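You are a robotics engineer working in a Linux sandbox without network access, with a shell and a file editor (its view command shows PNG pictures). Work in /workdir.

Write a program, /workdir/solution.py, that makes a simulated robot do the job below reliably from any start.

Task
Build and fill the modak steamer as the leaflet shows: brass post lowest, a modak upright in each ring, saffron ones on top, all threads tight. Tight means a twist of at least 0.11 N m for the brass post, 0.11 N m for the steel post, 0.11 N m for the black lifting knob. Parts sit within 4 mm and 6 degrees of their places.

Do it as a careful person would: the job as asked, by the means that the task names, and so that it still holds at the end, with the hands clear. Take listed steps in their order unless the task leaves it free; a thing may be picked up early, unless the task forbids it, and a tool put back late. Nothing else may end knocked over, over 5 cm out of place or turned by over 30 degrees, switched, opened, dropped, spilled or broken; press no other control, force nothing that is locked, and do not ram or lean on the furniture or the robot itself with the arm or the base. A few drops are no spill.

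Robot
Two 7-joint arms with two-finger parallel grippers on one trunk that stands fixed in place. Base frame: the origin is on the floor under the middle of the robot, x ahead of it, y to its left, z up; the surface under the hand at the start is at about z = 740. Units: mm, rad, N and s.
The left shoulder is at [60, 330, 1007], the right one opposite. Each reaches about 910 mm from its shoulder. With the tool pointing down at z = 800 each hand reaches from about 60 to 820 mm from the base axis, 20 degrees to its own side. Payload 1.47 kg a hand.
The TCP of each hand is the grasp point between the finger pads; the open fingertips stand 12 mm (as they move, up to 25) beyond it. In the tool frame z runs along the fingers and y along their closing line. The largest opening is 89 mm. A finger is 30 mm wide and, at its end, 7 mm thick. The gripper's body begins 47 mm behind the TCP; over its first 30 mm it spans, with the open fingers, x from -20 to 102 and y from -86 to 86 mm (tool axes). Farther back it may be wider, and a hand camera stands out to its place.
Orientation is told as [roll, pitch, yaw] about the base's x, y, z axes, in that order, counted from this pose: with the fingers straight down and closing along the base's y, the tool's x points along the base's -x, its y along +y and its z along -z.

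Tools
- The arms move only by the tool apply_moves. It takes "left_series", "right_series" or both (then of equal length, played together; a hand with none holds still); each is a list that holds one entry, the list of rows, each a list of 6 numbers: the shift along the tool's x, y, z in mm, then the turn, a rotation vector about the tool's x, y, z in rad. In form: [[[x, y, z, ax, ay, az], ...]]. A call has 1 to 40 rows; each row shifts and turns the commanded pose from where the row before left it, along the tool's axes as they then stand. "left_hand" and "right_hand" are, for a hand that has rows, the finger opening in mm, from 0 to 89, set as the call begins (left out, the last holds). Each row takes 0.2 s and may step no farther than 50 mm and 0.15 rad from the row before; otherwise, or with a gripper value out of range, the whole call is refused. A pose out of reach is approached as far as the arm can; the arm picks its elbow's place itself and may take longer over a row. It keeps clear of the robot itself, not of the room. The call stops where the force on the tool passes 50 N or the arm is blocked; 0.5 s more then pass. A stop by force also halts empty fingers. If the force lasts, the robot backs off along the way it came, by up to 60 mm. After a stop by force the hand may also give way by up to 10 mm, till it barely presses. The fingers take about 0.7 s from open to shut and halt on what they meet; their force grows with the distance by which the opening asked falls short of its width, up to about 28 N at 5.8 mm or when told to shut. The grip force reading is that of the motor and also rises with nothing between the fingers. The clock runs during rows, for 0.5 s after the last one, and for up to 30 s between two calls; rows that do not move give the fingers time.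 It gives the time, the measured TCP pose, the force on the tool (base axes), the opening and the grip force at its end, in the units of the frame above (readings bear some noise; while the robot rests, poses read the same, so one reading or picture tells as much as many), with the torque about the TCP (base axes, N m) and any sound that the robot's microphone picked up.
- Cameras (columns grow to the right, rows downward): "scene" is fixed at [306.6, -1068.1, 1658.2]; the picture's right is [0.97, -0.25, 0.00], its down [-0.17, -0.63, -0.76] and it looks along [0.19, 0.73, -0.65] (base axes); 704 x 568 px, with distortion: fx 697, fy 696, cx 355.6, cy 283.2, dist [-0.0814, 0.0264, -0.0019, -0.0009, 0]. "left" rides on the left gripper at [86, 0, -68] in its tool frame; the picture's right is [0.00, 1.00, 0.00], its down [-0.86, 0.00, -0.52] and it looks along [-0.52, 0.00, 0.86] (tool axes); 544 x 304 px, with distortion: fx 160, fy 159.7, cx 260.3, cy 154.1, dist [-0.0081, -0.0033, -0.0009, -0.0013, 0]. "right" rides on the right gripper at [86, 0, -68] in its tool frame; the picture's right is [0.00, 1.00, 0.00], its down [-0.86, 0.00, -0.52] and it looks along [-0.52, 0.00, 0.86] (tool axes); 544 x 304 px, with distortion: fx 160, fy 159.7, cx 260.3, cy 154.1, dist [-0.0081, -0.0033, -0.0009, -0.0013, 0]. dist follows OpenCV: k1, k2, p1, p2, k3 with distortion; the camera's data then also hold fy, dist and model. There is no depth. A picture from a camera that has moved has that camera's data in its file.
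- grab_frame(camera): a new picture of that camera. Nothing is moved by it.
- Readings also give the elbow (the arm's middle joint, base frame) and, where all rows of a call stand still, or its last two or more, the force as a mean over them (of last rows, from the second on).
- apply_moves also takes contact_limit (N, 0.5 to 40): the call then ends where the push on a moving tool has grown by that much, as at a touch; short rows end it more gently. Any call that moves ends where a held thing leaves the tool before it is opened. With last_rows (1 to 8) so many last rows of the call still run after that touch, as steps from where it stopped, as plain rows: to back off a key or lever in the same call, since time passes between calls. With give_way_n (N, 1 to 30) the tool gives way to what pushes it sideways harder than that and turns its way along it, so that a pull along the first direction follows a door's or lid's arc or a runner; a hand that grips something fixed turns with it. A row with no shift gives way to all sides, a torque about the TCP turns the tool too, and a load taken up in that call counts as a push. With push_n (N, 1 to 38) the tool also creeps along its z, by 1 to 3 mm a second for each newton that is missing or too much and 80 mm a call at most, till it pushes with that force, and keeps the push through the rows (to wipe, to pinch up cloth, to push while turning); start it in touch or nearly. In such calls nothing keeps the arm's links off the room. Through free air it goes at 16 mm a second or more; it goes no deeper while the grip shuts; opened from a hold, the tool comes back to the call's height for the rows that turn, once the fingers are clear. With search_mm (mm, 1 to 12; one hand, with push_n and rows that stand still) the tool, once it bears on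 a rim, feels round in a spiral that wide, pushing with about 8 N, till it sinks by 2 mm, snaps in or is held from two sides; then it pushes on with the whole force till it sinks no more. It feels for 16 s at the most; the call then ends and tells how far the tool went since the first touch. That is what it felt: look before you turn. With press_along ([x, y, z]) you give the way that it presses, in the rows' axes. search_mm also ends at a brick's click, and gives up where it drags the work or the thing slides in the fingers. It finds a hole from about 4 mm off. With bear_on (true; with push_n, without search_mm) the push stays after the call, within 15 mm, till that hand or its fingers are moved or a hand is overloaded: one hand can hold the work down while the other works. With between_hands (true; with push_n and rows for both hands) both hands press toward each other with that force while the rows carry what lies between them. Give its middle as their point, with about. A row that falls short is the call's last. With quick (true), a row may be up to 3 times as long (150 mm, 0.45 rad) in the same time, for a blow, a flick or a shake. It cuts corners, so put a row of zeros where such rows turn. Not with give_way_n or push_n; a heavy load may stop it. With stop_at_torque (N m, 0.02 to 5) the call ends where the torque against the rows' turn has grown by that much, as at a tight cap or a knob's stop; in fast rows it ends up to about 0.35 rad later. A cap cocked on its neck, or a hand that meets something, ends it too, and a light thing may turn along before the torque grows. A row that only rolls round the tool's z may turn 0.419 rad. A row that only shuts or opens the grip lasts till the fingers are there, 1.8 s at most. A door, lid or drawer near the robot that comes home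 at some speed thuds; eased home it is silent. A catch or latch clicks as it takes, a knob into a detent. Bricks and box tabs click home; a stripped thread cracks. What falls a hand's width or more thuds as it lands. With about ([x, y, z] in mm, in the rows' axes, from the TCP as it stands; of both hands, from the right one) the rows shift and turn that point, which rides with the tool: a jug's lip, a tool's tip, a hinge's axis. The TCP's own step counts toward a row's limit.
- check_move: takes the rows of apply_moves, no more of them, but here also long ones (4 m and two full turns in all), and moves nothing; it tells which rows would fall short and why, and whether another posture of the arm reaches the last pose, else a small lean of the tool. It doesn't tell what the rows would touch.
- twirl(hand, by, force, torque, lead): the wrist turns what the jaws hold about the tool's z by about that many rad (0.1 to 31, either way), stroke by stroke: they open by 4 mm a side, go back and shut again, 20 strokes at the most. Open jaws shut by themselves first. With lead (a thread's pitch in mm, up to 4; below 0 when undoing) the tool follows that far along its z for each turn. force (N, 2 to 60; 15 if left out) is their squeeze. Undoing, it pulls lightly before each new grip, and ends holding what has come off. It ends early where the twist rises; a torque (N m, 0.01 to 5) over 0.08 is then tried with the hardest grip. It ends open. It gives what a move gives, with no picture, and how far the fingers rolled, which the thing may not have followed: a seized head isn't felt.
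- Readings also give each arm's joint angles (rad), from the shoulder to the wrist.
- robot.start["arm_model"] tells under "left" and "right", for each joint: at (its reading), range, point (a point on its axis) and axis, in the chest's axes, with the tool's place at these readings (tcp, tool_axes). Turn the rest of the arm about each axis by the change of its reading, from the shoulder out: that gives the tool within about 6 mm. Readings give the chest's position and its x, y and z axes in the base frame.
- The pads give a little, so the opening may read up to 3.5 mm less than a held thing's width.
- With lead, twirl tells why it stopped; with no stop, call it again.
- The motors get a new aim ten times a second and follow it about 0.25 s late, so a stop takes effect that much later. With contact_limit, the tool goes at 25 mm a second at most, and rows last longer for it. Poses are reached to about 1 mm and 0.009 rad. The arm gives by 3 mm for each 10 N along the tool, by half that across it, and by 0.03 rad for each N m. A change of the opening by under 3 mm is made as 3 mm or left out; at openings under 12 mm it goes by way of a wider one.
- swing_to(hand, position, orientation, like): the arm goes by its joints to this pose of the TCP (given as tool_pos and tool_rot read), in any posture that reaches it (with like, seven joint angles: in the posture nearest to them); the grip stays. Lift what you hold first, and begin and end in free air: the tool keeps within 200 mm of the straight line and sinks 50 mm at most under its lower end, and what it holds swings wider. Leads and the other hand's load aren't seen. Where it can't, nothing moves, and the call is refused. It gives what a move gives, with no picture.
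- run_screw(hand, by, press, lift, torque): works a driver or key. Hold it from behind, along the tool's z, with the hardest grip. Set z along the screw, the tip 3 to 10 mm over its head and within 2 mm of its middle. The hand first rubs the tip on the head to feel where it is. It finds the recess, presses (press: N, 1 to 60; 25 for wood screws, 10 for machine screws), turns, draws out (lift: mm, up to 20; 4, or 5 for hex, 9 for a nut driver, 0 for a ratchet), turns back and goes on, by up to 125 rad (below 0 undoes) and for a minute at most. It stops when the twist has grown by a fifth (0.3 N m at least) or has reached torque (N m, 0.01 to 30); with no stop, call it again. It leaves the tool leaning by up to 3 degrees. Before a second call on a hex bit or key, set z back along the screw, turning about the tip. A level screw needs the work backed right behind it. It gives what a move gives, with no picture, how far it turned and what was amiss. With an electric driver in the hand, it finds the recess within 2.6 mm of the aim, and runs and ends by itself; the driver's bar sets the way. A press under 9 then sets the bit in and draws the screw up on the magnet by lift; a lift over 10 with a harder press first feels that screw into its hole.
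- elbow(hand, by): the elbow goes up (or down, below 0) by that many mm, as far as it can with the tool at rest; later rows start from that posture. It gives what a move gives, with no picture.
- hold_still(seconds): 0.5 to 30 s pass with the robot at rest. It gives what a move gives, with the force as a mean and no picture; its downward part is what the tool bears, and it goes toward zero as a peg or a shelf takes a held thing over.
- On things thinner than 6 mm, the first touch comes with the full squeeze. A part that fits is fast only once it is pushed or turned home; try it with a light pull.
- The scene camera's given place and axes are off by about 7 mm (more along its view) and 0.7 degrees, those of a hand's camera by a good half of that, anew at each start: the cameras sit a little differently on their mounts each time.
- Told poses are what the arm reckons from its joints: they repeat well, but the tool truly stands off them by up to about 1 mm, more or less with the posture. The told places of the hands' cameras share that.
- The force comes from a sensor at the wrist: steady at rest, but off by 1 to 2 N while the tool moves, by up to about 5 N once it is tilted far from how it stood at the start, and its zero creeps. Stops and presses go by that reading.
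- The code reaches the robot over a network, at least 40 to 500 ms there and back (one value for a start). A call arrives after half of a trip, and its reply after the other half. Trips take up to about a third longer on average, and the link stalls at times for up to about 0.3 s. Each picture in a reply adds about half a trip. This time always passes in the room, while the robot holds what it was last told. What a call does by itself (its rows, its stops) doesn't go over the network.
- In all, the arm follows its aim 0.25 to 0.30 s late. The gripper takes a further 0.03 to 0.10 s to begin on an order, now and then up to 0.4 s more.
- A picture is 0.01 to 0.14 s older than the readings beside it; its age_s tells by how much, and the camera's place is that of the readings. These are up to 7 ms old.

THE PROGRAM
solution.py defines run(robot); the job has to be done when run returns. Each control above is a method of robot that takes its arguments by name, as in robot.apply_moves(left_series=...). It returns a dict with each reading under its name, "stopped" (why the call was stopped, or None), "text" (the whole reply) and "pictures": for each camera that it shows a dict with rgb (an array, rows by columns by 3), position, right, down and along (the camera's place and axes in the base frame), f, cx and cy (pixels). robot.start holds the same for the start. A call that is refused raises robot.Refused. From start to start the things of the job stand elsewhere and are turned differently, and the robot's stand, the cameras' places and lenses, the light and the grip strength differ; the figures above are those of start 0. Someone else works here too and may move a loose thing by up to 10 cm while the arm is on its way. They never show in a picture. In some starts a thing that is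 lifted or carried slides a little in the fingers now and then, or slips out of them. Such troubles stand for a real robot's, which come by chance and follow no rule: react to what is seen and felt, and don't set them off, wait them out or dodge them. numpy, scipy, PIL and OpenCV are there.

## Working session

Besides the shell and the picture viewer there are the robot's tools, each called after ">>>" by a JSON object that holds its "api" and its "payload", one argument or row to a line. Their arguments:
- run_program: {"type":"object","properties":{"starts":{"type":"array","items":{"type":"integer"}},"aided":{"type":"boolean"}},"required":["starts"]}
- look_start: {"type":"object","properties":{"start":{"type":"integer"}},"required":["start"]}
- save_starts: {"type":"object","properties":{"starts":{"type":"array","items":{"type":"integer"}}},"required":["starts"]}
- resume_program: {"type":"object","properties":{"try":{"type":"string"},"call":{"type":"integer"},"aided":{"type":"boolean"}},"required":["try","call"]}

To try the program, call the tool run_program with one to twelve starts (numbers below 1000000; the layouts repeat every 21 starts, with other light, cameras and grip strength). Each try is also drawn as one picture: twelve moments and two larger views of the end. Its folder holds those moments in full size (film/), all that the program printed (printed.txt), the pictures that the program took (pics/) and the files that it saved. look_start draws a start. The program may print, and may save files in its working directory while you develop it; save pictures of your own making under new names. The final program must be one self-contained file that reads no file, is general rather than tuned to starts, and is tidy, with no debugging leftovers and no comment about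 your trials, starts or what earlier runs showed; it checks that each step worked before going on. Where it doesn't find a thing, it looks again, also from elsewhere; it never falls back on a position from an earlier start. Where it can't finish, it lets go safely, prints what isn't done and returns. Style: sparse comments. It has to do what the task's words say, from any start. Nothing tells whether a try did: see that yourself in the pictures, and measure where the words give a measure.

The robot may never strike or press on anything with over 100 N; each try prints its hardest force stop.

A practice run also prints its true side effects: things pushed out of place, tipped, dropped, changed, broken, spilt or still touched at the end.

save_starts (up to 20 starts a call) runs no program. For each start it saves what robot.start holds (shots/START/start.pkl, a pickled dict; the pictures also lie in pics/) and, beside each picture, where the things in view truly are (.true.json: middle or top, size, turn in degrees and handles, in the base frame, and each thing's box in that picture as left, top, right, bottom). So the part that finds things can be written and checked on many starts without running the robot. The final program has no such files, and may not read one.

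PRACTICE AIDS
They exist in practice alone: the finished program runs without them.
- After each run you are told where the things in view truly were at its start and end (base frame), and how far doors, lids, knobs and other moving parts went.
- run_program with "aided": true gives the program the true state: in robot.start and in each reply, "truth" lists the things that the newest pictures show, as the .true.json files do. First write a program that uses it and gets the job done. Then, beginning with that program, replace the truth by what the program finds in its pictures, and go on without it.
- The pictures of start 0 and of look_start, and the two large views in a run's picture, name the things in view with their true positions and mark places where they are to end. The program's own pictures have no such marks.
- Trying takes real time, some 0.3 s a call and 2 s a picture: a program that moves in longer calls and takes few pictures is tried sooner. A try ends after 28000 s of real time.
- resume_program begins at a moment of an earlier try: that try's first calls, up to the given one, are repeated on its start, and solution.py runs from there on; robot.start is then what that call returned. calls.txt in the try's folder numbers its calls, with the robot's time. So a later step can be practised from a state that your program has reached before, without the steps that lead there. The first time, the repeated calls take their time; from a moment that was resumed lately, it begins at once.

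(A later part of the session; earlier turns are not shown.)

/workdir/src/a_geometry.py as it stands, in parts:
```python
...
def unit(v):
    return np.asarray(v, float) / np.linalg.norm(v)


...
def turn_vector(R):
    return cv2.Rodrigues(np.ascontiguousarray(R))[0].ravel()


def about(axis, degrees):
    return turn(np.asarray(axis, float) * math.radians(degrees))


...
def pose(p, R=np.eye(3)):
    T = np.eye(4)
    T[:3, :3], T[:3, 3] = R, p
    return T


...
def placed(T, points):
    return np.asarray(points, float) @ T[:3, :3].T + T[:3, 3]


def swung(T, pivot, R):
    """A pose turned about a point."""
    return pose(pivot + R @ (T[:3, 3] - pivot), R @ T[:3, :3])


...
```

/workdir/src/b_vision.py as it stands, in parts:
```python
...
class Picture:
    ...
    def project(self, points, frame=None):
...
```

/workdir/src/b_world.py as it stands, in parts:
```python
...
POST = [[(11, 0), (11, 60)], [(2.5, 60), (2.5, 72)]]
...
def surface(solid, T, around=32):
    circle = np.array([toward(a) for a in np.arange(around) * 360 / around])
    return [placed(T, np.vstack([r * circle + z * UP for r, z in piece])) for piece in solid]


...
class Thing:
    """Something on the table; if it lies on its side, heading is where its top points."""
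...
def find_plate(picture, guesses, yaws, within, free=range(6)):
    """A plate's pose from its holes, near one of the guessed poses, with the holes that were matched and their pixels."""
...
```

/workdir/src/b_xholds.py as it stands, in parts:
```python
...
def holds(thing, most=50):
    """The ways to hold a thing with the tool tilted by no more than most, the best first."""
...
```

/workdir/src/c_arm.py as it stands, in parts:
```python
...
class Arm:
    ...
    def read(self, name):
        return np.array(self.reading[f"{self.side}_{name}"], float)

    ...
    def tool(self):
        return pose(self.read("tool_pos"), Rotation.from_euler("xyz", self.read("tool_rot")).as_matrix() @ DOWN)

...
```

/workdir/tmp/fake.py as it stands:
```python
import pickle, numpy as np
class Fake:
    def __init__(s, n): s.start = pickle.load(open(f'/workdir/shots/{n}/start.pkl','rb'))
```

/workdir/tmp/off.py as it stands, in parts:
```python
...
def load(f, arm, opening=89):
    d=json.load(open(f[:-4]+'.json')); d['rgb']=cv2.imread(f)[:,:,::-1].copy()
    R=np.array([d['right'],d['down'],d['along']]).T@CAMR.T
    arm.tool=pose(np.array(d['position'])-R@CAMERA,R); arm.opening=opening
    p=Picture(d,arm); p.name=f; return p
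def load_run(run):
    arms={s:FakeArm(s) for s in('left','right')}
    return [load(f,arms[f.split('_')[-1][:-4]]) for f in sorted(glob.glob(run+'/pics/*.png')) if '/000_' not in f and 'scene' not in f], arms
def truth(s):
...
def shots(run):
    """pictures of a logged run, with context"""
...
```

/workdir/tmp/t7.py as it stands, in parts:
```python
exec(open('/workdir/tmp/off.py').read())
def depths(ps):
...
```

>>> {"api": "run_program", "payload": {
  "starts": [0,3,6]
}}

```text
start 0: the program ran to its end; ended at 843 s after 560 calls; force stops 0; side effects: none; picture: runs/024_start0/film.png
truly, at the start (base frame, mm): steamer base middle [620.0, -50.0, 763.0], turned -90.0 degrees; steamer plate middle [507.0, 173.0, 747.0], turned -123.0 degrees; white modak middle [519.0, -171.0, 761.0], turned -167.0 degrees; white modak middle [734.0, -297.0, 761.0], turned -178.0 degrees; white modak middle [564.0, -367.0, 761.0], turned 107.0 degrees; white modak middle [611.0, -184.0, 761.0], turned 165.0 degrees; steamer plate middle [696.0, 435.0, 747.0], turned -34.0 degrees; white modak middle [745.0, -29.0, 761.0], turned 79.0 degrees; white modak middle [509.0, -440.0, 761.0], turned -174.0 degrees; white modak middle [812.0, -293.0, 761.0], turned -104.0 degrees; white modak middle [781.0, -218.0, 761.0], turned 0.0 degrees; steamer plate middle [760.0, 190.0, 747.0], turned -65.0 degrees; saffron modak middle [455.0, -246.0, 761.0], turned 47.0 degrees; saffron modak middle [420.0, -364.0, 761.0], turned -63.0 degrees; saffron modak middle [689.0, -449.0, 761.0], turned -5.0 degrees; saffron modak middle [449.0, -12.0, 761.0], turned -53.0 degrees
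truly, at the end (base frame, mm): steamer base middle [620.0, -48.0, 763.0], turned -93.0 degrees; steamer plate middle [620.0, -49.0, 779.0], turned -92.0 degrees; white modak middle [569.0, -46.0, 796.0], turned -180.0 degrees; white modak middle [734.0, -297.0, 761.0], turned -178.0 degrees; white modak middle [564.0, -367.0, 761.0], turned 107.0 degrees; white modak middle [619.0, -100.0, 796.0], turned -153.0 degrees; steamer plate middle [621.0, -48.0, 840.0], turned -2.0 degrees; white modak middle [670.0, -50.0, 796.0], turned 67.0 degrees; white modak middle [623.0, 1.0, 796.0], turned -74.0 degrees; white modak middle [812.0, -293.0, 761.0], turned -104.0 degrees; white modak middle [781.0, -218.0, 761.0], turned 0.0 degrees; steamer plate middle [760.0, 190.0, 747.0], turned -65.0 degrees; saffron modak middle [455.0, -246.0, 761.0], turned 47.0 degrees; saffron modak middle [420.0, -364.0, 761.0], turned -63.0 degrees; saffron modak middle [689.0, -449.0, 761.0], turned -5.0 degrees; saffron modak middle [449.0, -12.0, 761.0], turned -53.0 degrees
white modak 1 round the brass post: the white modak has moved
plate under the steel post: cannot make out the plate in the hand
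steel post: the steel post has moved
steel post: the steel post has moved
steel post: the steel post has moved
steel post: the steel post has moved
not done: steel post
calls 560 pics 79 t 842.8

start 3: the program ran to its end; ended at 939 s after 540 calls; force stops 0; side effects: none; picture: runs/024_start3/film.png
truly, at the start (base frame, mm): steamer base middle [613.0, 64.0, 763.0], turned -91.0 degrees; steamer plate middle [543.0, 284.0, 747.0], turned -170.0 degrees; white modak middle [757.0, -132.0, 761.0], turned 105.0 degrees; white modak middle [670.0, -108.0, 761.0], turned 67.0 degrees; white modak middle [754.0, -212.0, 761.0], turned 113.0 degrees; white modak middle [532.0, -268.0, 761.0], turned 162.0 degrees; steamer plate middle [518.0, 514.0, 747.0], turned 94.0 degrees; white modak middle [667.0, -200.0, 761.0], turned 80.0 degrees; white modak middle [605.0, -363.0, 761.0], turned 164.0 degrees; white modak middle [472.0, -60.0, 761.0], turned 157.0 degrees; white modak middle [565.0, -84.0, 761.0], turned 33.0 degrees; steamer plate middle [864.0, 339.0, 747.0], turned -12.0 degrees; saffron modak middle [475.0, 47.0, 761.0], turned 58.0 degrees; saffron modak middle [355.0, -166.0, 761.0], turned -148.0 degrees; saffron modak middle [496.0, -337.0, 761.0], turned 152.0 degrees; saffron modak middle [759.0, -321.0, 761.0], turned 106.0 degrees
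truly, at the end (base frame, mm): steamer base middle [615.0, 63.0, 763.0], turned -96.0 degrees; steamer plate middle [614.0, 63.0, 779.0], turned 176.0 degrees; white modak middle [757.0, -132.0, 761.0], turned 105.0 degrees; white modak middle [670.0, -108.0, 761.0], turned 67.0 degrees; white modak middle [754.0, -212.0, 761.0], turned 113.0 degrees; white modak middle [665.0, 57.0, 796.0], turned 151.0 degrees; steamer plate middle [614.0, 63.0, 840.0], turned -5.0 degrees; white modak middle [667.0, -200.0, 761.0], turned 80.0 degrees; white modak middle [564.0, 65.0, 796.0], turned 162.0 degrees; white modak middle [611.0, 14.0, 796.0], turned 93.0 degrees; steamer plate middle [864.0, 339.0, 747.0], turned -12.0 degrees; saffron modak middle [475.0, 47.0, 761.0], turned 58.0 degrees; saffron modak middle [355.0, -166.0, 761.0], turned -148.0 degrees; saffron modak middle [496.0, -337.0, 761.0], turned 152.0 degrees; saffron modak middle [759.0, -321.0, 761.0], turned 106.0 degrees; brass post middle [615.0, 63.0, 811.0], turned 39.0 degrees
brass post: the brass post has moved
brass post: the brass post did not go over the stud
steel post: cannot get at the steel post
steel post: cannot get at the steel post
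steel post: cannot get at the steel post
steel post: cannot get at the steel post
not done: steel post
calls 540 pics 71 t 939.0

start 6: the program ran to its end; ended at 644 s after 344 calls; force stops 0; side effects: none; picture: runs/024_start6/film.png
truly, at the start (base frame, mm): steamer base middle [620.0, 0.0, 763.0], turned -90.0 degrees; steamer plate middle [546.0, 208.0, 747.0], turned -6.0 degrees; white modak middle [647.0, -164.0, 761.0], turned 33.0 degrees; white modak middle [400.0, -28.0, 761.0], turned -95.0 degrees; white modak middle [560.0, -213.0, 761.0], turned 10.0 degrees; white modak middle [742.0, -343.0, 761.0], turned 85.0 degrees; steamer plate middle [618.0, 467.0, 747.0], turned -93.0 degrees; white modak middle [473.0, -118.0, 761.0], turned 40.0 degrees; white modak middle [774.0, -207.0, 761.0], turned -39.0 degrees; white modak middle [814.0, -98.0, 761.0], turned 123.0 degrees; white modak middle [661.0, -294.0, 761.0], turned -53.0 degrees; steamer plate middle [781.0, 228.0, 747.0], turned -40.0 degrees; saffron modak middle [539.0, -129.0, 761.0], turned -173.0 degrees; saffron modak middle [583.0, -301.0, 761.0], turned 165.0 degrees; saffron modak middle [399.0, -230.0, 761.0], turned 52.0 degrees; saffron modak middle [694.0, -452.0, 761.0], turned 63.0 degrees
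truly, at the end (base frame, mm): steamer base middle [619.0, -3.0, 763.0], turned -164.0 degrees; steamer plate middle [619.0, -4.0, 779.0], turned 17.0 degrees; white modak middle [571.0, -19.0, 796.0], turned 33.0 degrees; white modak middle [632.0, -53.0, 796.0], turned -121.0 degrees; white modak middle [742.0, -343.0, 761.0], turned 85.0 degrees; steamer plate middle [618.0, -4.0, 840.0], turned -163.0 degrees; white modak middle [667.0, 10.0, 796.0], turned 103.0 degrees; white modak middle [774.0, -207.0, 761.0], turned -39.0 degrees; white modak middle [814.0, -98.0, 761.0], turned 123.0 degrees; white modak middle [661.0, -294.0, 761.0], turned -53.0 degrees; steamer plate middle [781.0, 228.0, 747.0], turned -40.0 degrees; saffron modak middle [539.0, -129.0, 761.0], turned -173.0 degrees; saffron modak middle [583.0, -301.0, 761.0], turned 165.0 degrees; saffron modak middle [399.0, -230.0, 761.0], turned 52.0 degrees; saffron modak middle [694.0, -452.0, 761.0], turned 63.0 degrees; brass post middle [619.0, -3.0, 811.0], turned 180.0 degrees
brass post: the brass post has moved
steel post: cannot get at the steel post
steel post: lost sight of the steel post
steel post: lost sight of the steel post
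steel post: lost sight of the steel post
not done: steel post
calls 344 pics 69 t 644.3
```

```bash
cd /workdir; cat > tmp/sec.sh <<'E'
#!/bin/bash
# sec.sh run pattern nth lines
n=$(grep -n "$2" runs/$1/log.txt | sed -n "$3p" | cut -d: -f1); sed -n "${n},$((n+$4))p" runs/$1/log.txt | sed "s/^ *//; s/apply //; s/stopped in row/row/; s/(.* hand): the //; s/'//g; s/contact_limit/cl/; s/stop_at_torque/tq/" | cut -c1-${5:-150}
E
chmod +x tmp/sec.sh; tmp/sec.sh 024_start6 "> seat" 2 70
```

```text
> seat left T[620.17  -0.46 826.5 ][  0.    0.  149.6] 12.4 8.9
#129 l 8 {cl: 3} [619.7, -0.7, 842.2] F [0.1, 0.0, -0.6] Tz 0.02 w 22.1 22.8 t239 
#130 l 20 {cl: 2.5} [620.2, -0.3, 832.2] F [0.6, 0.3, 0.1] Tz 0.03 w 22.1 23.4 t242 STOP row 12 force on the tool changed by as much as was asked; the
> screw left
#131 l 14 {tq: 0.06} [620.0, -0.3, 831.8] F [0.1, 0.9, 2.6] Tz 0.03 w 22.1 22.8 t246 
#132 l 4 {left_hand: 32.0} [619.8, -0.3, 830.7] F [0.4, -0.1, 0.1] Tz 0.02 w 32.0 0.0 t248 
#133 l 28  [619.8, -0.6, 831.8] F [0.3, -0.2, -0.2] Tz 0.0 w 32.0 0.1 t254 
#134 l 1  [619.9, -0.9, 831.9] F [0.3, -0.2, 0.0] Tz 0.01 w 32.0 0.1 t255 
#135 l 1  [619.8, -0.8, 831.9] F [0.2, -0.2, 0.1] Tz 0.02 w 32.0 0.1 t256 
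#136 l 1  [619.8, -0.8, 831.9] F [0.4, -0.1, 0.0] Tz 0.02 w 32.0 0.0 t256 
#137 l 4 {left_hand: 0.0} [619.8, -0.8, 831.9] F [0.1, 0.0, 0.1] Tz 0.02 w 22.1 22.6 t258 
#138 l 27 {tq: 0.06} [620.1, -0.6, 831.3] F [0.9, 0.4, -0.1] Tz 0.0 w 22.1 22.5 t264 
#139 l 4 {left_hand: 32.0} [620.1, -0.6, 831.3] F [0.1, 0.1, 0.1] Tz 0.02 w 32.0 0.1 t266 
#140 l 27  [620.2, -0.2, 832.8] F [0.2, -0.2, 0.0] Tz 0.01 w 32.0 0.1 t272 
#141 l 1  [620.2, -0.4, 832.9] F [0.2, -0.1, -0.1] Tz 0.01 w 32.0 0.1 t272 
#142 l 1  [620.2, -0.4, 832.8] F [0.1, -0.3, 0.0] Tz 0.02 w 32.0 0.0 t273 
#143 l 1  [620.2, -0.4, 832.9] F [0.1, -0.3, 0.1] Tz 0.01 w 32.0 0.0 t274 
#144 l 4 {left_hand: 0.0} [620.2, -0.4, 832.9] F [0.0, 0.0, 0.1] Tz 0.01 w 22.1 22.7 t276 
#145 l 27 {tq: 0.06} [619.0, -1.0, 832.0] F [-1.8, -0.1, 3.1] Tz 0.02 w 22.1 23.0 t282 
#146 l 4 {left_hand: 32.0} [620.0, -0.4, 831.3] F [0.3, -0.1, 0.1] Tz 0.01 w 32.0 0.0 t283 
#147 l 28  [620.6, -0.2, 832.1] F [-0.1, -0.2, -0.1] Tz 0.0 w 32.0 0.0 t289 
#148 l 1  [620.5, -0.2, 832.4] F [0.2, 0.0, -0.1] Tz 0.0 w 32.0 0.1 t290 
#149 l 1  [620.4, -0.2, 832.4] F [0.2, 0.1, 0.0] Tz 0.0 w 32.0 0.0 t291 
#150 l 1  [620.5, -0.2, 832.4] F [0.3, -0.1, 0.0] Tz 0.0 w 32.0 0.1 t292 
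#151 l 4 {left_hand: 0.0} [620.3, -0.2, 832.4] F [-0.6, 0.3, 0.3] Tz 0.02 w 22.1 22.9 t294 
#152 l 27 {tq: 0.06} [620.0, -1.1, 831.8] F [-2.2, 0.2, 2.8] Tz 0.02 w 22.1 22.7 t300 
#153 l 4 {left_hand: 32.0} [620.6, -0.5, 830.9] F [0.1, -0.1, 0.1] Tz 0.01 w 32.0 0.0 t301 
#154 l 28  [621.1, -0.7, 832.2] F [0.2, -0.2, 0.0] Tz 0.01 w 32.0 0.0 t307 
#155 l 1  [621.0, -0.7, 832.2] F [0.1, 0.1, -0.1] Tz 0.01 w 32.0 0.0 t308 
#156 l 1  [621.0, -0.7, 832.2] F [0.1, 0.0, 0.1] Tz 0.01 w 32.0 0.2 t309 
#157 l 1  [621.0, -0.7, 832.2] F [-0.1, -0.1, 0.0] Tz 0.01 w 32.0 0.1 t310 
#158 l 4 {left_hand: 0.0} [620.9, -0.7, 832.2] F [0.8, -0.4, 0.0] Tz 0.01 w 22.1 22.7 t311 
#159 l 27 {tq: 0.06} [620.2, 0.1, 831.6] F [-1.1, -1.0, 0.2] Tz -0.01 w 22.1 22.5 t317 
#160 l 4 {left_hand: 32.0} [620.2, 0.1, 831.6] F [0.1, 0.0, 0.1] Tz 0.01 w 32.0 0.0 t319 
#161 l 28  [620.6, 0.5, 832.6] F [0.2, -0.2, 0.1] Tz 0.01 w 32.0 0.1 t325 
#162 l 1  [620.3, -0.0, 832.3] F [0.4, -0.1, -0.1] Tz 0.01 w 32.0 0.0 t326 
#163 l 1  [620.4, 0.1, 832.4] F [0.4, 0.1, -0.1] Tz 0.01 w 32.0 0.0 t327 
#164 l 1  [620.3, 0.1, 832.4] F [0.3, -0.1, 0.0] Tz 0.01 w 32.0 0.1 t328 
#165 l 4 {left_hand: 0.0} [620.4, 0.1, 832.4] F [0.3, -0.1, 0.1] Tz 0.01 w 21.6 22.9 t329 
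#166 l 27 {tq: 0.06} [621.1, 0.2, 831.7] F [2.5, 0.9, 2.5] Tz 0.02 w 21.6 22.8 t339 
#167 l 4 {left_hand: 32.0} [620.2, -0.1, 831.5] F [0.3, -0.1, 0.1] Tz 0.01 w 32.0 0.0 t340 
#168 l 27  [620.3, 0.3, 832.8] F [0.2, 0.1, 0.1] Tz 0.03 w 32.0 0.1 t347 
#169 l 1  [620.0, -0.2, 832.5] F [0.3, 0.0, 0.1] Tz 0.01 w 32.0 0.0 t347 
#170 l 1  [619.9, -0.2, 832.6] F [0.2, 0.0, 0.0] Tz 0.01 w 32.0 0.0 t348 
#171 l 1  [620.0, -0.2, 832.6] F [0.3, -0.1, 0.2] Tz 0.01 w 32.0 0.1 t349 
#172 l 4 {left_hand: 0.0} [620.0, -0.2, 832.7] F [0.6, 0.0, 0.3] Tz 0.01 w 22.1 23.1 t351 
#173 l 27 {tq: 0.06} [620.2, -0.7, 831.9] F [0.4, 1.2, 2.7] Tz 0.03 w 22.1 23.0 t359 
#174 l 4 {left_hand: 32.0} [619.8, -0.8, 830.8] F [0.2, -0.1, 0.2] Tz 0.02 w 32.0 0.0 t361 
#175 l 28  [619.8, -0.8, 832.5] F [0.2, 0.2, 0.1] Tz 0.01 w 32.0 0.0 t367 
#176 l 1  [619.7, -0.9, 832.5] F [0.2, -0.2, 0.0] Tz 0.01 w 32.0 0.0 t368 
#177 l 1  [619.7, -0.9, 832.5] F [0.1, 0.0, 0.1] Tz 0.01 w 32.0 0.1 t368 
#178 l 1  [619.7, -0.9, 832.5] F [0.2, -0.1, 0.0] Tz 0.01 w 32.0 0.1 t369 
#179 l 4 {left_hand: 0.0} [619.7, -0.9, 832.5] F [0.1, -0.1, 0.0] Tz 0.0 w 22.1 22.7 t371 
#180 l 27 {tq: 0.06} [619.2, -1.0, 830.1] F [0.3, 0.3, 0.1] Tz 0.01 w 22.1 22.9 t378 
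#181 l 4 {left_hand: 32.0} [620.2, -0.6, 831.1] F [0.2, -0.2, 0.2] Tz 0.02 w 32.0 0.1 t380 
#182 l 27  [621.0, -0.3, 832.9] F [0.1, 0.0, 0.0] Tz 0.01 w 32.0 0.0 t386 
#183 l 1  [620.3, -0.8, 833.1] F [0.2, -0.2, -0.1] Tz 0.02 w 32.0 0.1 t387 
#184 l 1  [620.3, -0.7, 833.1] F [0.2, 0.0, 0.0] Tz 0.02 w 32.0 0.1 t388 
#185 l 1  [620.3, -0.7, 833.1] F [0.2, -0.1, -0.1] Tz 0.02 w 32.0 0.1 t389 
#186 l 4 {left_hand: 0.0} [620.1, -0.8, 833.0] F [-0.8, 0.0, 0.2] Tz 0.05 w 22.1 22.9 t390 
#187 l 27 {tq: 0.06} [620.3, -0.9, 832.8] F [0.9, -0.9, 0.2] Tz -0.07 w 22.1 22.9 t391 STOP row 3 torque grew by the amount asked; the commanded pose 
#188 l 4 {left_hand: 32.0} [620.3, -0.9, 832.8] F [0.2, -0.2, 0.0] Tz 0.02 w 32.0 0.1 t393 
#189 l 2  [620.9, -0.3, 832.8] F [0.2, 0.0, 0.0] Tz 0.01 w 32.0 0.1 t394 
#190 l 1  [620.8, -0.4, 832.8] F [0.1, -0.1, 0.0] Tz 0.01 w 32.0 0.1 t395 
#191 l 1  [620.8, -0.4, 832.8] F [0.3, -0.1, 0.2] Tz 0.02 w 32.0 0.0 t396 
#192 l 1  [620.8, -0.4, 832.8] F [0.2, -0.1, 0.1] Tz 0.01 w 32.0 0.0 t396 
#193 l 4 {left_hand: 0.0} [620.7, -0.4, 832.8] F [0.2, -0.5, 0.3] Tz 0.02 w 22.1 23.3 t398 
#194 l 1  [620.7, -0.4, 832.8] F [-1.6, 0.9, 3.4] Tz -0.06 w 22.1 23.0 t399 
#195 l 1  [620.8, -0.7, 832.8] F [-0.3, -0.1, 4.4] Tz 0.19 w 22.1 23.0 t400 
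#196 l 1  [620.9, -0.6, 832.7] F [-0.1, 1.1, 2.7] Tz 0.15 w 21.6 22.9 t401 
#197 l 1  [621.0, -0.5, 832.6] F [0.8, -0.7, 3.0] Tz 0.2 w 22.1 22.5 t402 
```

```bash
cd /workdir && cat > tmp/scr.py <<'E'
import sys,re
for run in sys.argv[1:]:
    on=False
    for l in open(f'/workdir/runs/{run}/log.txt'):
        if '> screw' in l: on=True; print('\n'+run,end=': '); grip=None
        elif on and ('> let_go' in l or '!!' in l): on=False; print(l.strip()[:30])
        elif on and ' F ' in l:
            m=re.search(r"apply . (\d+) (\{.*?\})? ?\[(.*?)\] F \[(.*?)\] Tz (\S+) w (\S+)",l)
            if not m: continue
            n,o,p,F,T,w=m.groups(); o=o or ''; fz=F.split(',')[2].strip(); z=p.split(',')[2].strip()
            if '_hand' in o: grip="hand': 0.0" in o; print('(' if grip else ')',end='')
            elif grip is not False: print(f"{'S' if 'STOP' in l else ''}{n}:{T}/{fz}" + (f'@{z}' if int(n)>3 else ''),end=' ')
E
python3 tmp/scr.py 024_start0 024_start3 024_start6; tmp/sec.sh 024_start3 "> seat" 2 14;  tmp/sec.sh 024_start3 "> seat" 3 8; grep -n "!!" runs/024_start[036]/log.txt | awk '{$1=$1};1' | uniq -f1 | head -30
```

```text
024_start0: 14:-0.01/0.8@831.4 )(S27:0.02/0.7@832.9 )(1:0.0/3.9 1:0.02/4.0 1:0.02/3.6 1:0.02/4.2 1:0.02/4.2 1:0.02/3.8 1:0.02/3.8 1:0.02/3.8 1:0.02/3.9 1:0.02/4.0 1:0.02/4.1 1:0.02/4.5 1:0.02/4.3 1:0.02/4.2 1:0.02/4.1 1:0.02/3.9 1:0.02/3.8 1:0.03/3.8 1:0.02/3.9 1:0.02/4.4 1:0.02/4.2 1:0.02/4.1 1:0.03/4.3 1:0.02/4.2 )(27:0.0/1.5@830.2 )(S27:0.02/1.1@831.9 )(1:0.01/4.2 1:0.02/4.0 1:0.02/3.8 1:0.02/3.8 1:0.01/3.8 1:0.02/3.9 1:0.02/4.2 1:0.02/4.4 1:0.02/4.5 1:0.02/4.3 1:0.02/4.1 1:0.01/4.1 1:0.03/3.9 1:0.02/3.9 1:0.01/4.1 1:0.01/4.4 1:0.02/4.5 1:0.02/4.3 1:0.02/4.4 1:0.01/4.7 1:0.02/4.2 1:0.02/3.9 1:0.01/4.1 1:0.02/4.1 )(S27:0.0/1.2@829.6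 )(1:0.01/4.4 1:0.03/4.6 1:0.02/4.6 1:0.02/4.4 1:0.02/4.2 1:0.03/4.0 1:0.03/4.0 1:0.02/3.9 1:0.03/4.1 1:0.03/4.0 1:0.03/4.2 1:0.02/4.0 1:0.02/4.1 1:0.02/4.3 1:0.02/4.4 1:0.03/4.3 1:0.03/4.5 1:0.03/4.4 1:0.03/4.2 1:0.03/4.0 1:0.03/4.1 1:0.03/4.1 1:0.03/4.2 1:0.02/3.9 )(S27:0.02/1.2@830.7 )(1:0.03/6.0 1:0.03/6.2 1:0.03/6.1 1:0.03/6.0 1:0.03/5.8 1:0.02/5.6 1:0.03/5.5 1:0.02/5.4 1:0.03/5.7 1:0.02/6.0 1:0.03/5.6 1:0.03/5.7 1:0.02/5.9 1:0.03/6.2 1:0.03/5.9 1:0.03/6.0 1:0.02/6.0 1:0.03/6.0 1:0.03/5.9 1:0.02/5.7 1:0.02/5.8 1:0.02/5.9 1:0.02/5.7 1:0.03/5.9 )(S27:-0.01/1.5@830.6 )(1:0.01/4.1 1:0.02/4.0 1:0.03/4.3 1:0.02/3.9 1:0.02/3.6 1:0.02/3.8 1:0.03/3.8 1:0.02/3.8 1:0.02/3.8 1:0.03/4.4 1:0.02/4.2 1:0.02/4.1 1:0.03/4.0 1:0.03/4.1 1:0.02/3.9 1:0.02/3.7 1:0.04/4.0 1:0.03/4.1 1:0.02/4.0 1:0.03/4.1 1:0.02/4.1 1:0.02/4.1 1:0.03/4.4 1:0.03/4.2 )(27:0.0/0.9@830.4 )(S27:0.03/1.3@831.9 )(1:0.03/5.1 1:0.03/3.5 1:0.03/3.3 1:0.04/3.4 1:0.03/3.4 1:0.03/3.8 1:0.03/3.9 1:0.03/3.7 1:0.03/3.9 1:0.03/3.9 1:0.03/4.4 1:0.03/3.6 1:0.03/3.6 1:0.03/3.4 1:0.03/3.4 1:0.03/2.5 1:0.03/3.1 1:0.03/3.3 1:0.03/3.4 1:0.03/3.2 1:0.03/3.8 1:0.03/3.4 1:0.03/3.6 1:0.03/3.3 )(S27:0.13/0.8@830.8 )(1:0.02/3.1 1:0.24/4.5 1:0.21/4.2 )> let_go right T[619.62 -49.13

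024_start3: 14:-0.01/-3.2@831.9 )(S27:0.02/-0.1@835.1 )(1:0.02/3.1 1:0.03/3.2 1:0.03/3.3 1:0.04/2.9 1:0.03/2.9 1:0.02/2.9 1:0.03/2.9 1:0.03/3.3 1:0.02/3.2 1:0.04/3.1 1:0.03/3.0 1:0.04/3.4 1:0.03/3.3 1:0.03/3.3 1:0.02/3.0 1:0.02/3.2 1:0.03/3.3 1:0.03/3.4 1:0.04/3.3 1:0.03/3.1 1:0.03/3.1 1:0.03/3.2 1:0.03/3.0 1:0.02/3.0 )(27:0.03/2.5@833.2 )(27:0.01/2.2@833.6 )(27:0.01/3.4@833.2 )(27:0.04/3.1@833.7 )(S27:0.02/0.7@834.1 )(1:0.03/3.3 1:0.03/3.3 1:0.02/3.1 1:0.04/3.2 1:0.04/3.3 1:0.04/3.3 1:0.04/3.1 1:0.03/3.2 1:0.04/3.4 1:0.04/3.3 1:0.04/3.2 1:0.03/3.3 1:0.04/3.3 1:0.04/3.4 1:0.04/3.7 1:0.05/2.6 1:0.03/3.2 1:0.03/3.3 1:0.02/2.7 1:0.04/2.8 1:0.04/3.1 1:0.04/2.9 1:0.03/2.7 1:0.04/3.7 )(27:0.04/2.2@832.9 )(S27:-0.05/-0.3@833.2 )(1:0.04/2.9 1:0.11/4.5 1:0.16/4.5 1:0.2/4.1 1:0.21/3.8 )> let_go left T[614.31  62.09 

024_start6: 14:0.03/2.6@831.8 )(27:0.0/-0.1@831.3 )(27:0.02/3.1@832.0 )(27:0.02/2.8@831.8 )(27:-0.01/0.2@831.6 )(27:0.02/2.5@831.7 )(27:0.03/2.7@831.9 )(27:0.01/0.1@830.1 )(S27:-0.07/0.2@832.8 )(1:-0.06/3.4 1:0.19/4.4 1:0.15/2.7 1:0.2/3.0 1:0.24/3.8 )> let_go left T[620.17  -0.46 
> seat left T[612.28  62.33 826.5 ][  0.   0. 150.] 12.4 8.9
#125 l 8 {cl: 3} [612.3, 62.3, 845.3] F [0.3, 0.3, -0.2] Tz -0.01 w 21.6 27.9 t242 STOP row 8 force on the tool changed by as much as was asked; the c
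#126 l 22 {cl: 2.5} [612.7, 62.7, 844.3] F [1.1, 0.7, 0.0] Tz 0.0 w 21.6 28.2 t244 STOP row 4 force on the tool changed by as much as was asked; the c
#127 l 1  [612.2, 62.3, 844.4] F [1.5, 0.6, 1.4] Tz 0.01 w 21.6 27.7 t245 
#128 l 1 {cl: 3} [611.9, 62.6, 844.3] F [3.1, 0.2, 1.3] Tz 0.0 w 21.6 28.2 t246 
#129 l 20 {cl: 2.5} [612.0, 62.7, 844.3] F [1.6, 0.7, 0.9] Tz 0.0 w 21.6 28.0 t247 STOP row 3 force on the tool changed by as much as was asked; the c
#130 l 1  [611.5, 62.7, 844.9] F [1.6, -0.3, 2.8] Tz 0.0 w 21.6 28.3 t248 
#131 l 1 {cl: 3} [612.1, 62.5, 841.3] F [1.8, 0.9, -0.6] Tz 0.0 w 21.6 27.9 t249 
#132 l 19 {cl: 2.5} [612.0, 62.1, 839.0] F [0.9, 0.3, -2.1] Tz 0.02 w 21.6 27.7 t251 STOP row 5 force on the tool changed by as much as was asked; the
#133 l 1  [613.0, 61.1, 842.4] F [0.0, 0.1, -0.6] Tz 0.01 w 21.6 27.8 t252 
#134 l 1 {cl: 3} [611.6, 62.4, 842.8] F [1.9, -0.5, -0.8] Tz 0.01 w 21.6 28.1 t254 
#135 l 20 {cl: 2.5} [611.0, 62.3, 839.2] F [0.6, 0.0, 0.4] Tz 0.01 w 21.6 27.7 t255 STOP row 5 force on the tool changed by as much as was asked; the 
#136 l 1  [610.2, 62.5, 839.9] F [-0.8, 0.1, -1.8] Tz 0.01 w 21.6 27.9 t256 
#137 l 1 {cl: 3} [610.8, 61.7, 842.6] F [-0.9, 1.3, -1.4] Tz 0.01 w 21.6 27.8 t257 
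#138 l 20 {cl: 2.5} [611.8, 61.1, 839.0] F [0.1, -0.1, 0.3] Tz 0.01 w 21.6 28.1 t259 STOP row 8 force on the tool changed by as much as was asked; the
> seat left T[614.31  62.09 826.5 ][  0.    0.  150.4] 12.4 8.9
#261 l 8 {cl: 3} [613.8, 61.5, 844.4] F [-0.1, -0.2, -0.9] Tz 0.0 w 22.1 27.9 t443 
#262 l 20 {cl: 2.5} [614.5, 62.0, 838.0] F [0.1, 0.0, -0.8] Tz 0.0 w 22.1 28.1 t445 STOP row 9 force on the tool changed by as much as was asked; the 
#263 l 1  [613.5, 62.0, 842.0] F [-0.1, 0.0, -0.9] Tz 0.02 w 22.1 27.4 t446 
#264 l 1 {cl: 3} [613.5, 62.9, 842.7] F [0.1, 0.0, -0.8] Tz 0.01 w 22.1 27.9 t447 
#265 l 20 {cl: 2.5} [613.7, 63.1, 834.1] F [0.6, -0.1, -0.8] Tz 0.01 w 22.1 27.3 t450 STOP row 10 force on the tool changed by as much as was asked; t
> screw left
#266 l 14 {tq: 0.06} [613.7, 63.0, 831.9] F [0.0, -0.1, -3.2] Tz -0.01 w 22.1 27.6 t454 
#267 l 4 {left_hand: 32.0} [613.3, 63.2, 832.9] F [0.0, 0.0, -0.3] Tz 0.01 w 31.5 0.1 t456 
runs/024_start0/log.txt:505: !! the white modak has moved
runs/024_start0/log.txt:709: !! cannot make out the plate in the hand
runs/024_start0/log.txt:780: !! the steel post has moved
runs/024_start3/log.txt:181: !! the brass post has moved
runs/024_start3/log.txt:329: !! the brass post did not go over the stud
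runs/024_start3/log.txt:761: !! cannot get at the steel post
runs/024_start6/log.txt:193: !! the brass post has moved
runs/024_start6/log.txt:554: !! cannot get at the steel post
runs/024_start6/log.txt:566: !! lost sight of the steel post
```

```bash
cd /workdir && grep -h "tq\|stop_at" runs/024_start[03]/log.txt | grep STOP | sed 's/.*STOP//' | cut -c1-90 | sort | uniq -c; tmp/sec.sh 024_start3 "!! the brass post has moved" 1 62 | grep -v "^#.* l [0-9]*  \[" ; cat > tmp/pv.py <<'E'
exec(open('/workdir/tmp/off.py').read())
# pv.py run pic pic ... (1-based as in the log) ; run can repeat
ims=[];run=None
for a in sys.argv[1:]:
    if 'start' in a: run='/workdir/runs/'+a; fs=[f for f in sorted(glob.glob(run+'/pics/*.png'),key=lambda f:int(os.path.basename(f).split('_')[0])) if '/000_' not in f]
    else:
        im=cv2.imread(fs[int(a)-1]); cv2.putText(im,run.split('/')[-1]+' '+a,(4,296),0,.5,(0,0,255)); ims.append(im)
c=min(3,len(ims)) if len(ims)!=4 else 2
while len(ims)%c: ims.append(ims[0]*0)
cv2.imwrite('/workdir/tmp/o.png',np.vstack([np.hstack(ims[i:i+c]) for i in range(0,len(ims),c)]))
E
for s in 0 3 6; do grep -B1 "!! " runs/024_start$s/log.txt | grep pic | awk '{printf "%s ", $3}'; echo; done; tmp/sec.sh 024_start0 "> plate_in_hand" 3 8
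```

```text
      1  stopped in row 10 (right hand): the torque grew by the amount asked; the commanded pose i
      1  stopped in row 17 (right hand): the torque grew by the amount asked; the commanded pose i
      1  stopped in row 24 (left hand): the torque grew by the amount asked; the commanded pose is
      1  stopped in row 26 (right hand): the torque grew by the amount asked; the commanded pose i
      1  stopped in row 27 (right hand): the torque grew by the amount asked; the commanded pose i
      1  stopped in row 3 (left hand): the torque grew by the amount asked; the commanded pose is 
      2  stopped in row 3 (right hand): the torque grew by the amount asked; the commanded pose is
      1  stopped in row 5 (right hand): the torque grew by the amount asked; the commanded pose is
      1  stopped in row 7 (left hand): the torque grew by the amount asked; the commanded pose is 
!! the brass post has moved
!! the brass post has moved
!! the brass post has moved
> recover
> add_rod brass post
> fetch brass post .
> inspect left brass post@701.7,229.1 h0
#108 l 4 {left_hand: 89.0} [701.3, 229.6, 887.2] F [0.3, 0.0, -0.1] Tz -0.01 w 88.8 0.0 t207 
#110 pic 40
fit brass post@701.9,229.0 h0 0.010
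< inspect brass post@701.9,229.0 h0
> plan brass post@701.9,229.0 h0 .
< plan plan(left tilt 0 w22 -> None)
> pick left hold(brass post@701.9,229.0 h0 w22)
#111 l 4 {left_hand: 37.0} [632.7, 240.1, 857.5] F [0.3, 0.3, -0.2] Tz -0.02 w 36.8 0.0 t211 
#113 pic 41
> centre left hold(brass post@701.9,229.0 h0 w22) T[701.88 229.04 792.9 ][  0.    0.  171.1] .
#115 l 11 {cl: 3} [701.7, 229.4, 793.3] F [0.0, 0.0, -0.1] Tz 0.01 w 36.8 0.0 t219 
#116 l 4 {left_hand: 0.0} [701.7, 229.5, 793.4] F [-0.3, 0.0, -0.2] Tz 0.01 w 22.1 27.8 t221 
#117 l 4 {left_hand: 37.0} [701.7, 229.6, 793.3] F [-0.1, 0.0, 0.0] Tz 0.01 w 36.8 0.1 t222 
#119 l 1 {cl: 3} [702.4, 229.7, 793.1] F [0.2, 0.2, -0.1] Tz -0.01 w 36.8 0.0 t227 
#120 l 4 {left_hand: 0.0} [702.5, 229.7, 793.2] F [0.5, 0.4, 0.1] Tz 0.0 w 22.1 27.7 t229 
< fetch left
> find_stack left
#123 pic 42
holes (39, T[612.28  62.33 772.  ][ 0.  0. -0.])
< find_stack .
top T[612.28  62.33 772.  ][ 0.  0. -0.]
> seat left T[612.28  62.33 826.5 ][  0.   0. 150.] 12.4 8.9
#125 l 8 {cl: 3} [612.3, 62.3, 845.3] F [0.3, 0.3, -0.2] Tz -0.01 w 21.6 27.9 t242 STOP row 8 force on the tool changed by as much as was asked; the c
#126 l 22 {cl: 2.5} [612.7, 62.7, 844.3] F [1.1, 0.7, 0.0] Tz 0.0 w 21.6 28.2 t244 STOP row 4 force on the tool changed by as much as was asked; the c
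#128 l 1 {cl: 3} [611.9, 62.6, 844.3] F [3.1, 0.2, 1.3] Tz 0.0 w 21.6 28.2 t246 
#129 l 20 {cl: 2.5} [612.0, 62.7, 844.3] F [1.6, 0.7, 0.9] Tz 0.0 w 21.6 28.0 t247 STOP row 3 force on the tool changed by as much as was asked; the c
#131 l 1 {cl: 3} [612.1, 62.5, 841.3] F [1.8, 0.9, -0.6] Tz 0.0 w 21.6 27.9 t249 
#132 l 19 {cl: 2.5} [612.0, 62.1, 839.0] F [0.9, 0.3, -2.1] Tz 0.02 w 21.6 27.7 t251 STOP row 5 force on the tool changed by as much as was asked; the
#134 l 1 {cl: 3} [611.6, 62.4, 842.8] F [1.9, -0.5, -0.8] Tz 0.01 w 21.6 28.1 t254 
#135 l 20 {cl: 2.5} [611.0, 62.3, 839.2] F [0.6, 0.0, 0.4] Tz 0.01 w 21.6 27.7 t255 STOP row 5 force on the tool changed by as much as was asked; the 
#137 l 1 {cl: 3} [610.8, 61.7, 842.6] F [-0.9, 1.3, -1.4] Tz 0.01 w 21.6 27.8 t257 
#138 l 20 {cl: 2.5} [611.8, 61.1, 839.0] F [0.1, -0.1, 0.3] Tz 0.01 w 21.6 28.1 t259 STOP row 8 force on the tool changed by as much as was asked; the
#140 l 1 {cl: 3} [611.8, 62.2, 843.3] F [-1.0, -2.0, -0.5] Tz 0.01 w 21.6 28.1 t261 
#141 l 20 {cl: 2.5} [612.8, 63.4, 839.2] F [0.1, -0.8, 0.0] Tz 0.02 w 21.6 28.0 t264 STOP row 8 force on the tool changed by as much as was asked; the
#143 l 1 {cl: 3} [613.7, 62.4, 842.8] F [-0.8, 1.8, -0.3] Tz 0.0 w 21.6 27.9 t266 
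#144 l 20 {cl: 2.5} [613.6, 62.0, 838.9] F [-0.1, 0.4, 0.0] Tz 0.0 w 21.6 27.5 t268 STOP row 7 force on the tool changed by as much as was asked; the 
#146 l 1 {cl: 3} [612.7, 63.7, 843.4] F [1.3, -1.9, -0.6] Tz 0.0 w 21.6 27.9 t270 
#147 l 20 {cl: 2.5} [612.2, 65.1, 839.2] F [0.3, -0.4, 0.2] Tz 0.02 w 21.6 28.0 t271 STOP row 5 force on the tool changed by as much as was asked; the
#149 l 1 {cl: 3} [612.6, 60.5, 842.6] F [0.2, 2.1, -0.1] Tz 0.0 w 21.6 28.5 t273 
#150 l 20 {cl: 2.5} [612.4, 59.0, 839.1] F [0.5, 0.6, 0.0] Tz 0.0 w 21.6 27.4 t275 STOP row 6 force on the tool changed by as much as was asked; the c
45 73 75 77 79 
39 
40 
> plate_in_hand left .
holes None
!! cannot make out the plate in the hand
!! cannot make out the plate in the hand
> recover
#503 l 4  [681.9, 510.5, 837.7] F [0.0, 0.2, -2.0] Tz 0.0 w 3.5 25.8 t732 
> put_on_table left plate@696.1,435.6 h146
#504 l 6  [626.9, 424.2, 855.1] F [0.2, 0.2, -2.2] Tz 0.0 w 3.5 25.1 t734 
#505 pic 66
```

```bash
cd /workdir && tmp/sec.sh 024_start3 "!! the brass post did not" 1 200 | grep -A3 "find_stack left" | grep pic | head -1; python3 tmp/pv.py 024_start3 42 47 39 024_start0 45 65 73 024_start6 40 67 69; tmp/sec.sh 024_start6 "> add_rod steel" 1 30 | grep -v "^#.* [lr] [0-9]* "; tmp/sec.sh 024_start3 "> add_rod steel" 1 12 | grep -v "^#.* [lr] [0-9]* "
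```

```text
#259 pic 46
> add_rod steel post
> fetch steel post .
> park .
> inspect right steel post@508.1,-40.3 h-157 lying
#332 pic 66
fit steel post@517.4,-41.6 h-162 lying 0.260
fit steel post@525.8,-38.8 h18 lying 0.204
< inspect steel post@525.8,-38.8 h18 lying
> plan steel post@525.8,-38.8 h18 lying .
!! cannot get at the steel post
!! cannot get at the steel post
!! cannot get at the steel post
> recover
> add_rod steel post
> fetch steel post .
> inspect right steel post@525.8,-38.8 h18 lying
#335 pic 67
fit steel post@543.3,-33.4 h20 lying 0.339
fit steel post@534.9,-36.2 h201 lying 0.360
!! lost sight of the steel post
!! lost sight of the steel post
!! lost sight of the steel post
> recover
> add_rod steel post
> fetch steel post .
> add_rod steel post
> fetch steel post .
> park .
> inspect right steel post@839.3,-148.7 h59 lying
#529 pic 68
fit steel post@841.5,-146.6 h59 lying 0.067
fit steel post@835.7,-156.1 h237 lying 0.103
< inspect steel post@841.5,-146.6 h59 lying
> plan steel post@841.5,-146.6 h59 lying .
!! cannot get at the steel post
!! cannot get at the steel post
```

View /workdir/tmp/o.png

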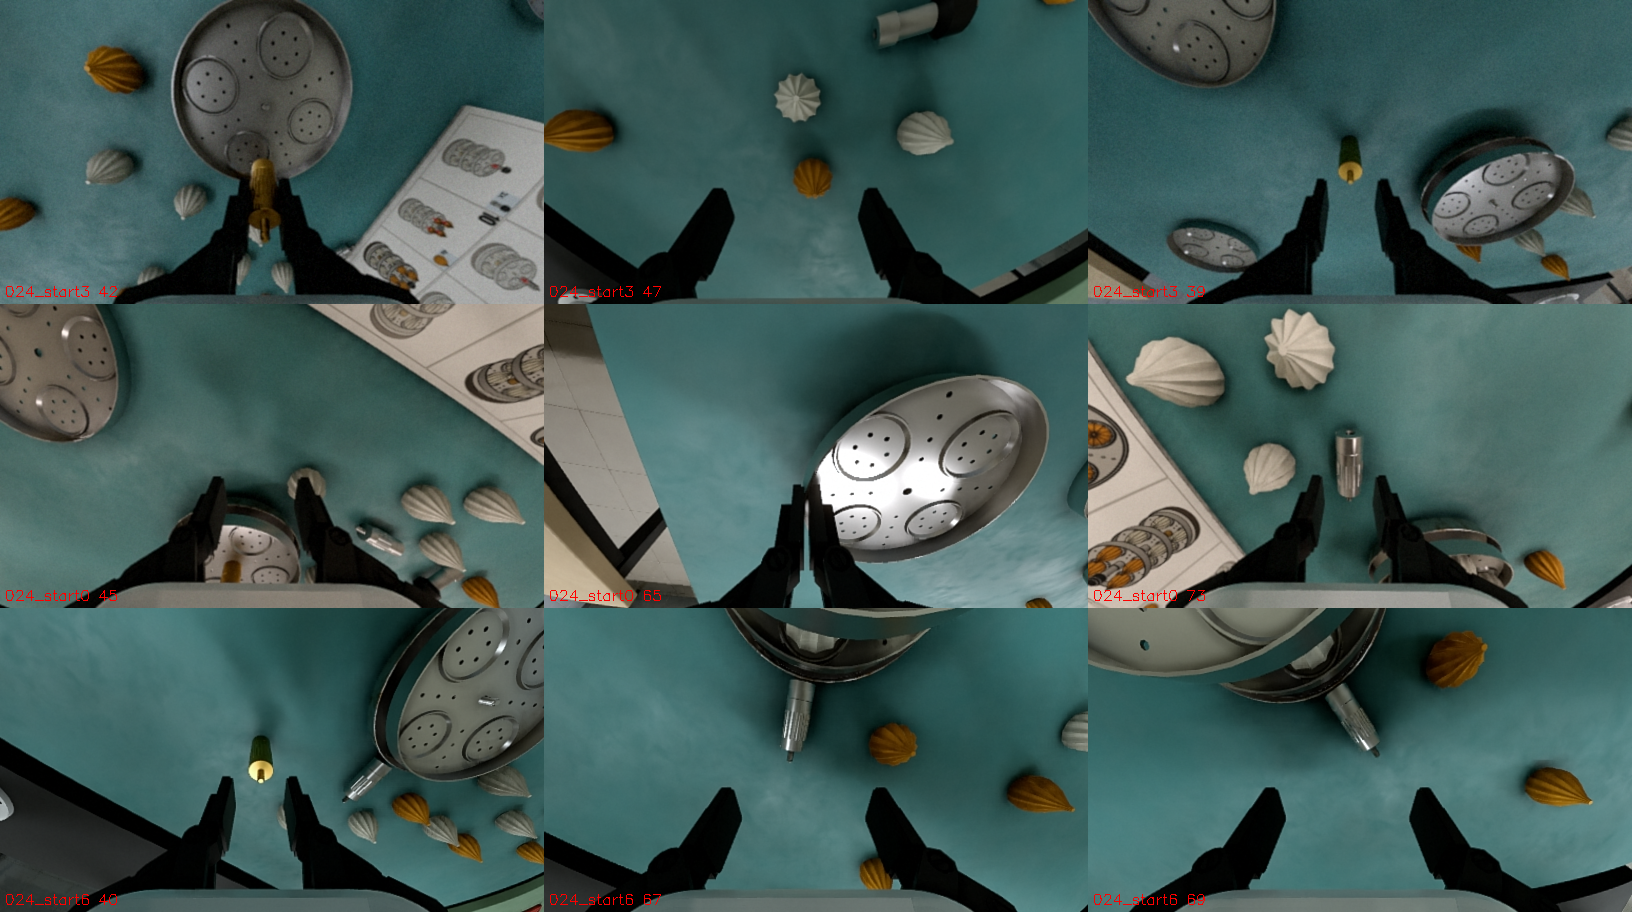

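```bash
cd /workdir && cat > tmp/t7.py <<'E'
exec(open('/workdir/tmp/off.py').read())
ims=[]
for run,i in(('024_start3',42),('024_start3',46),('024_start6',43),('024_start0',41)):
    P=shots('runs/'+run)
    if run!='024_start3': i=[k+1 for k,p in enumerate(P) if p.info['ctx'][-2:]==['add_rod','find_stack']][0]
    p=P[i-1]; im=cv2.resize(p.rgb[130:270,200:330,::-1],None,fx=3,fy=3,interpolation=cv2.INTER_CUBIC)
    for pts in surface(POST,p.tool@np.linalg.inv(next(holds(Thing('brass post',np.zeros(2)))).grip)):
        h=cv2.convexHull(np.rint((p.project(pts)-[200,130]+.5)*3).astype(np.int32)); cv2.polylines(im,[h],True,(0,0,255))
    ims.append(im)
cv2.imwrite('tmp/o.png',np.hstack(ims))
P=shots('runs/024_start0'); p=P[64]
n=(len(p.load)//6); lo=p.load[-64:]; c=lo[:32].mean(0); z=unit(lo[32:].mean(0)-c); x=unit(lo[0]-c); T=p.tool@pose(c,np.array([x,np.cross(z,x),z]).T)
tips=placed(p.tool,[0,0,19]); t0=time.time()
gs=[swung(T, tips, about(p.tool[:3, 0], a) @ about(p.tool[:3, 1], b)) for a in range(-8, 9, 4) for b in range(-30,31,5)]
f=find_plate(p,gs,range(-15,16,3),20); print(time.time()-t0)
D=np.linalg.inv(p.tool)@f[0]; E=np.linalg.inv(p.tool)@T; print(len(f[1]),D[:3,3],E[:3,3],np.degrees(turn_vector(D[:3,:3]@E[:3,:3].T)))
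E
python3 tmp/t7.py; tmp/sec.sh 024_start0 "> pick left hold(plate" 2 10
```

```text
0.32700681686401367
15 [-0.38 73.78 35.3 ] [-0.  76.7 31. ] [ 2.8  -0.09  0.22]
> pick left hold(plate@696.1,435.6 h146 w3)
#496 l 4 {left_hand: 20.2} [628.1, 423.8, 856.7] F [0.3, 0.2, -0.4] Tz 0.0 w 20.3 0.2 t725 
#497 l 5  [681.2, 510.9, 797.2] F [0.4, -0.2, -0.2] Tz 0.01 w 20.3 0.1 t726 
#498 pic 64
#499 l 6 {cl: 3} [681.7, 510.9, 771.5] F [0.0, 0.0, 0.1] Tz 0.01 w 20.3 0.1 t728 
#500 l 4 {left_hand: 0.0} [681.7, 510.9, 771.5] F [0.4, -0.1, 0.1] Tz 0.04 w 3.2 25.3 t730 
#501 l 2  [681.1, 510.8, 796.9] F [0.0, -0.2, -1.9] Tz -0.01 w 3.2 25.7 t731 
< fetch left
#502 pic 65
> plate_in_hand left .
holes None
```

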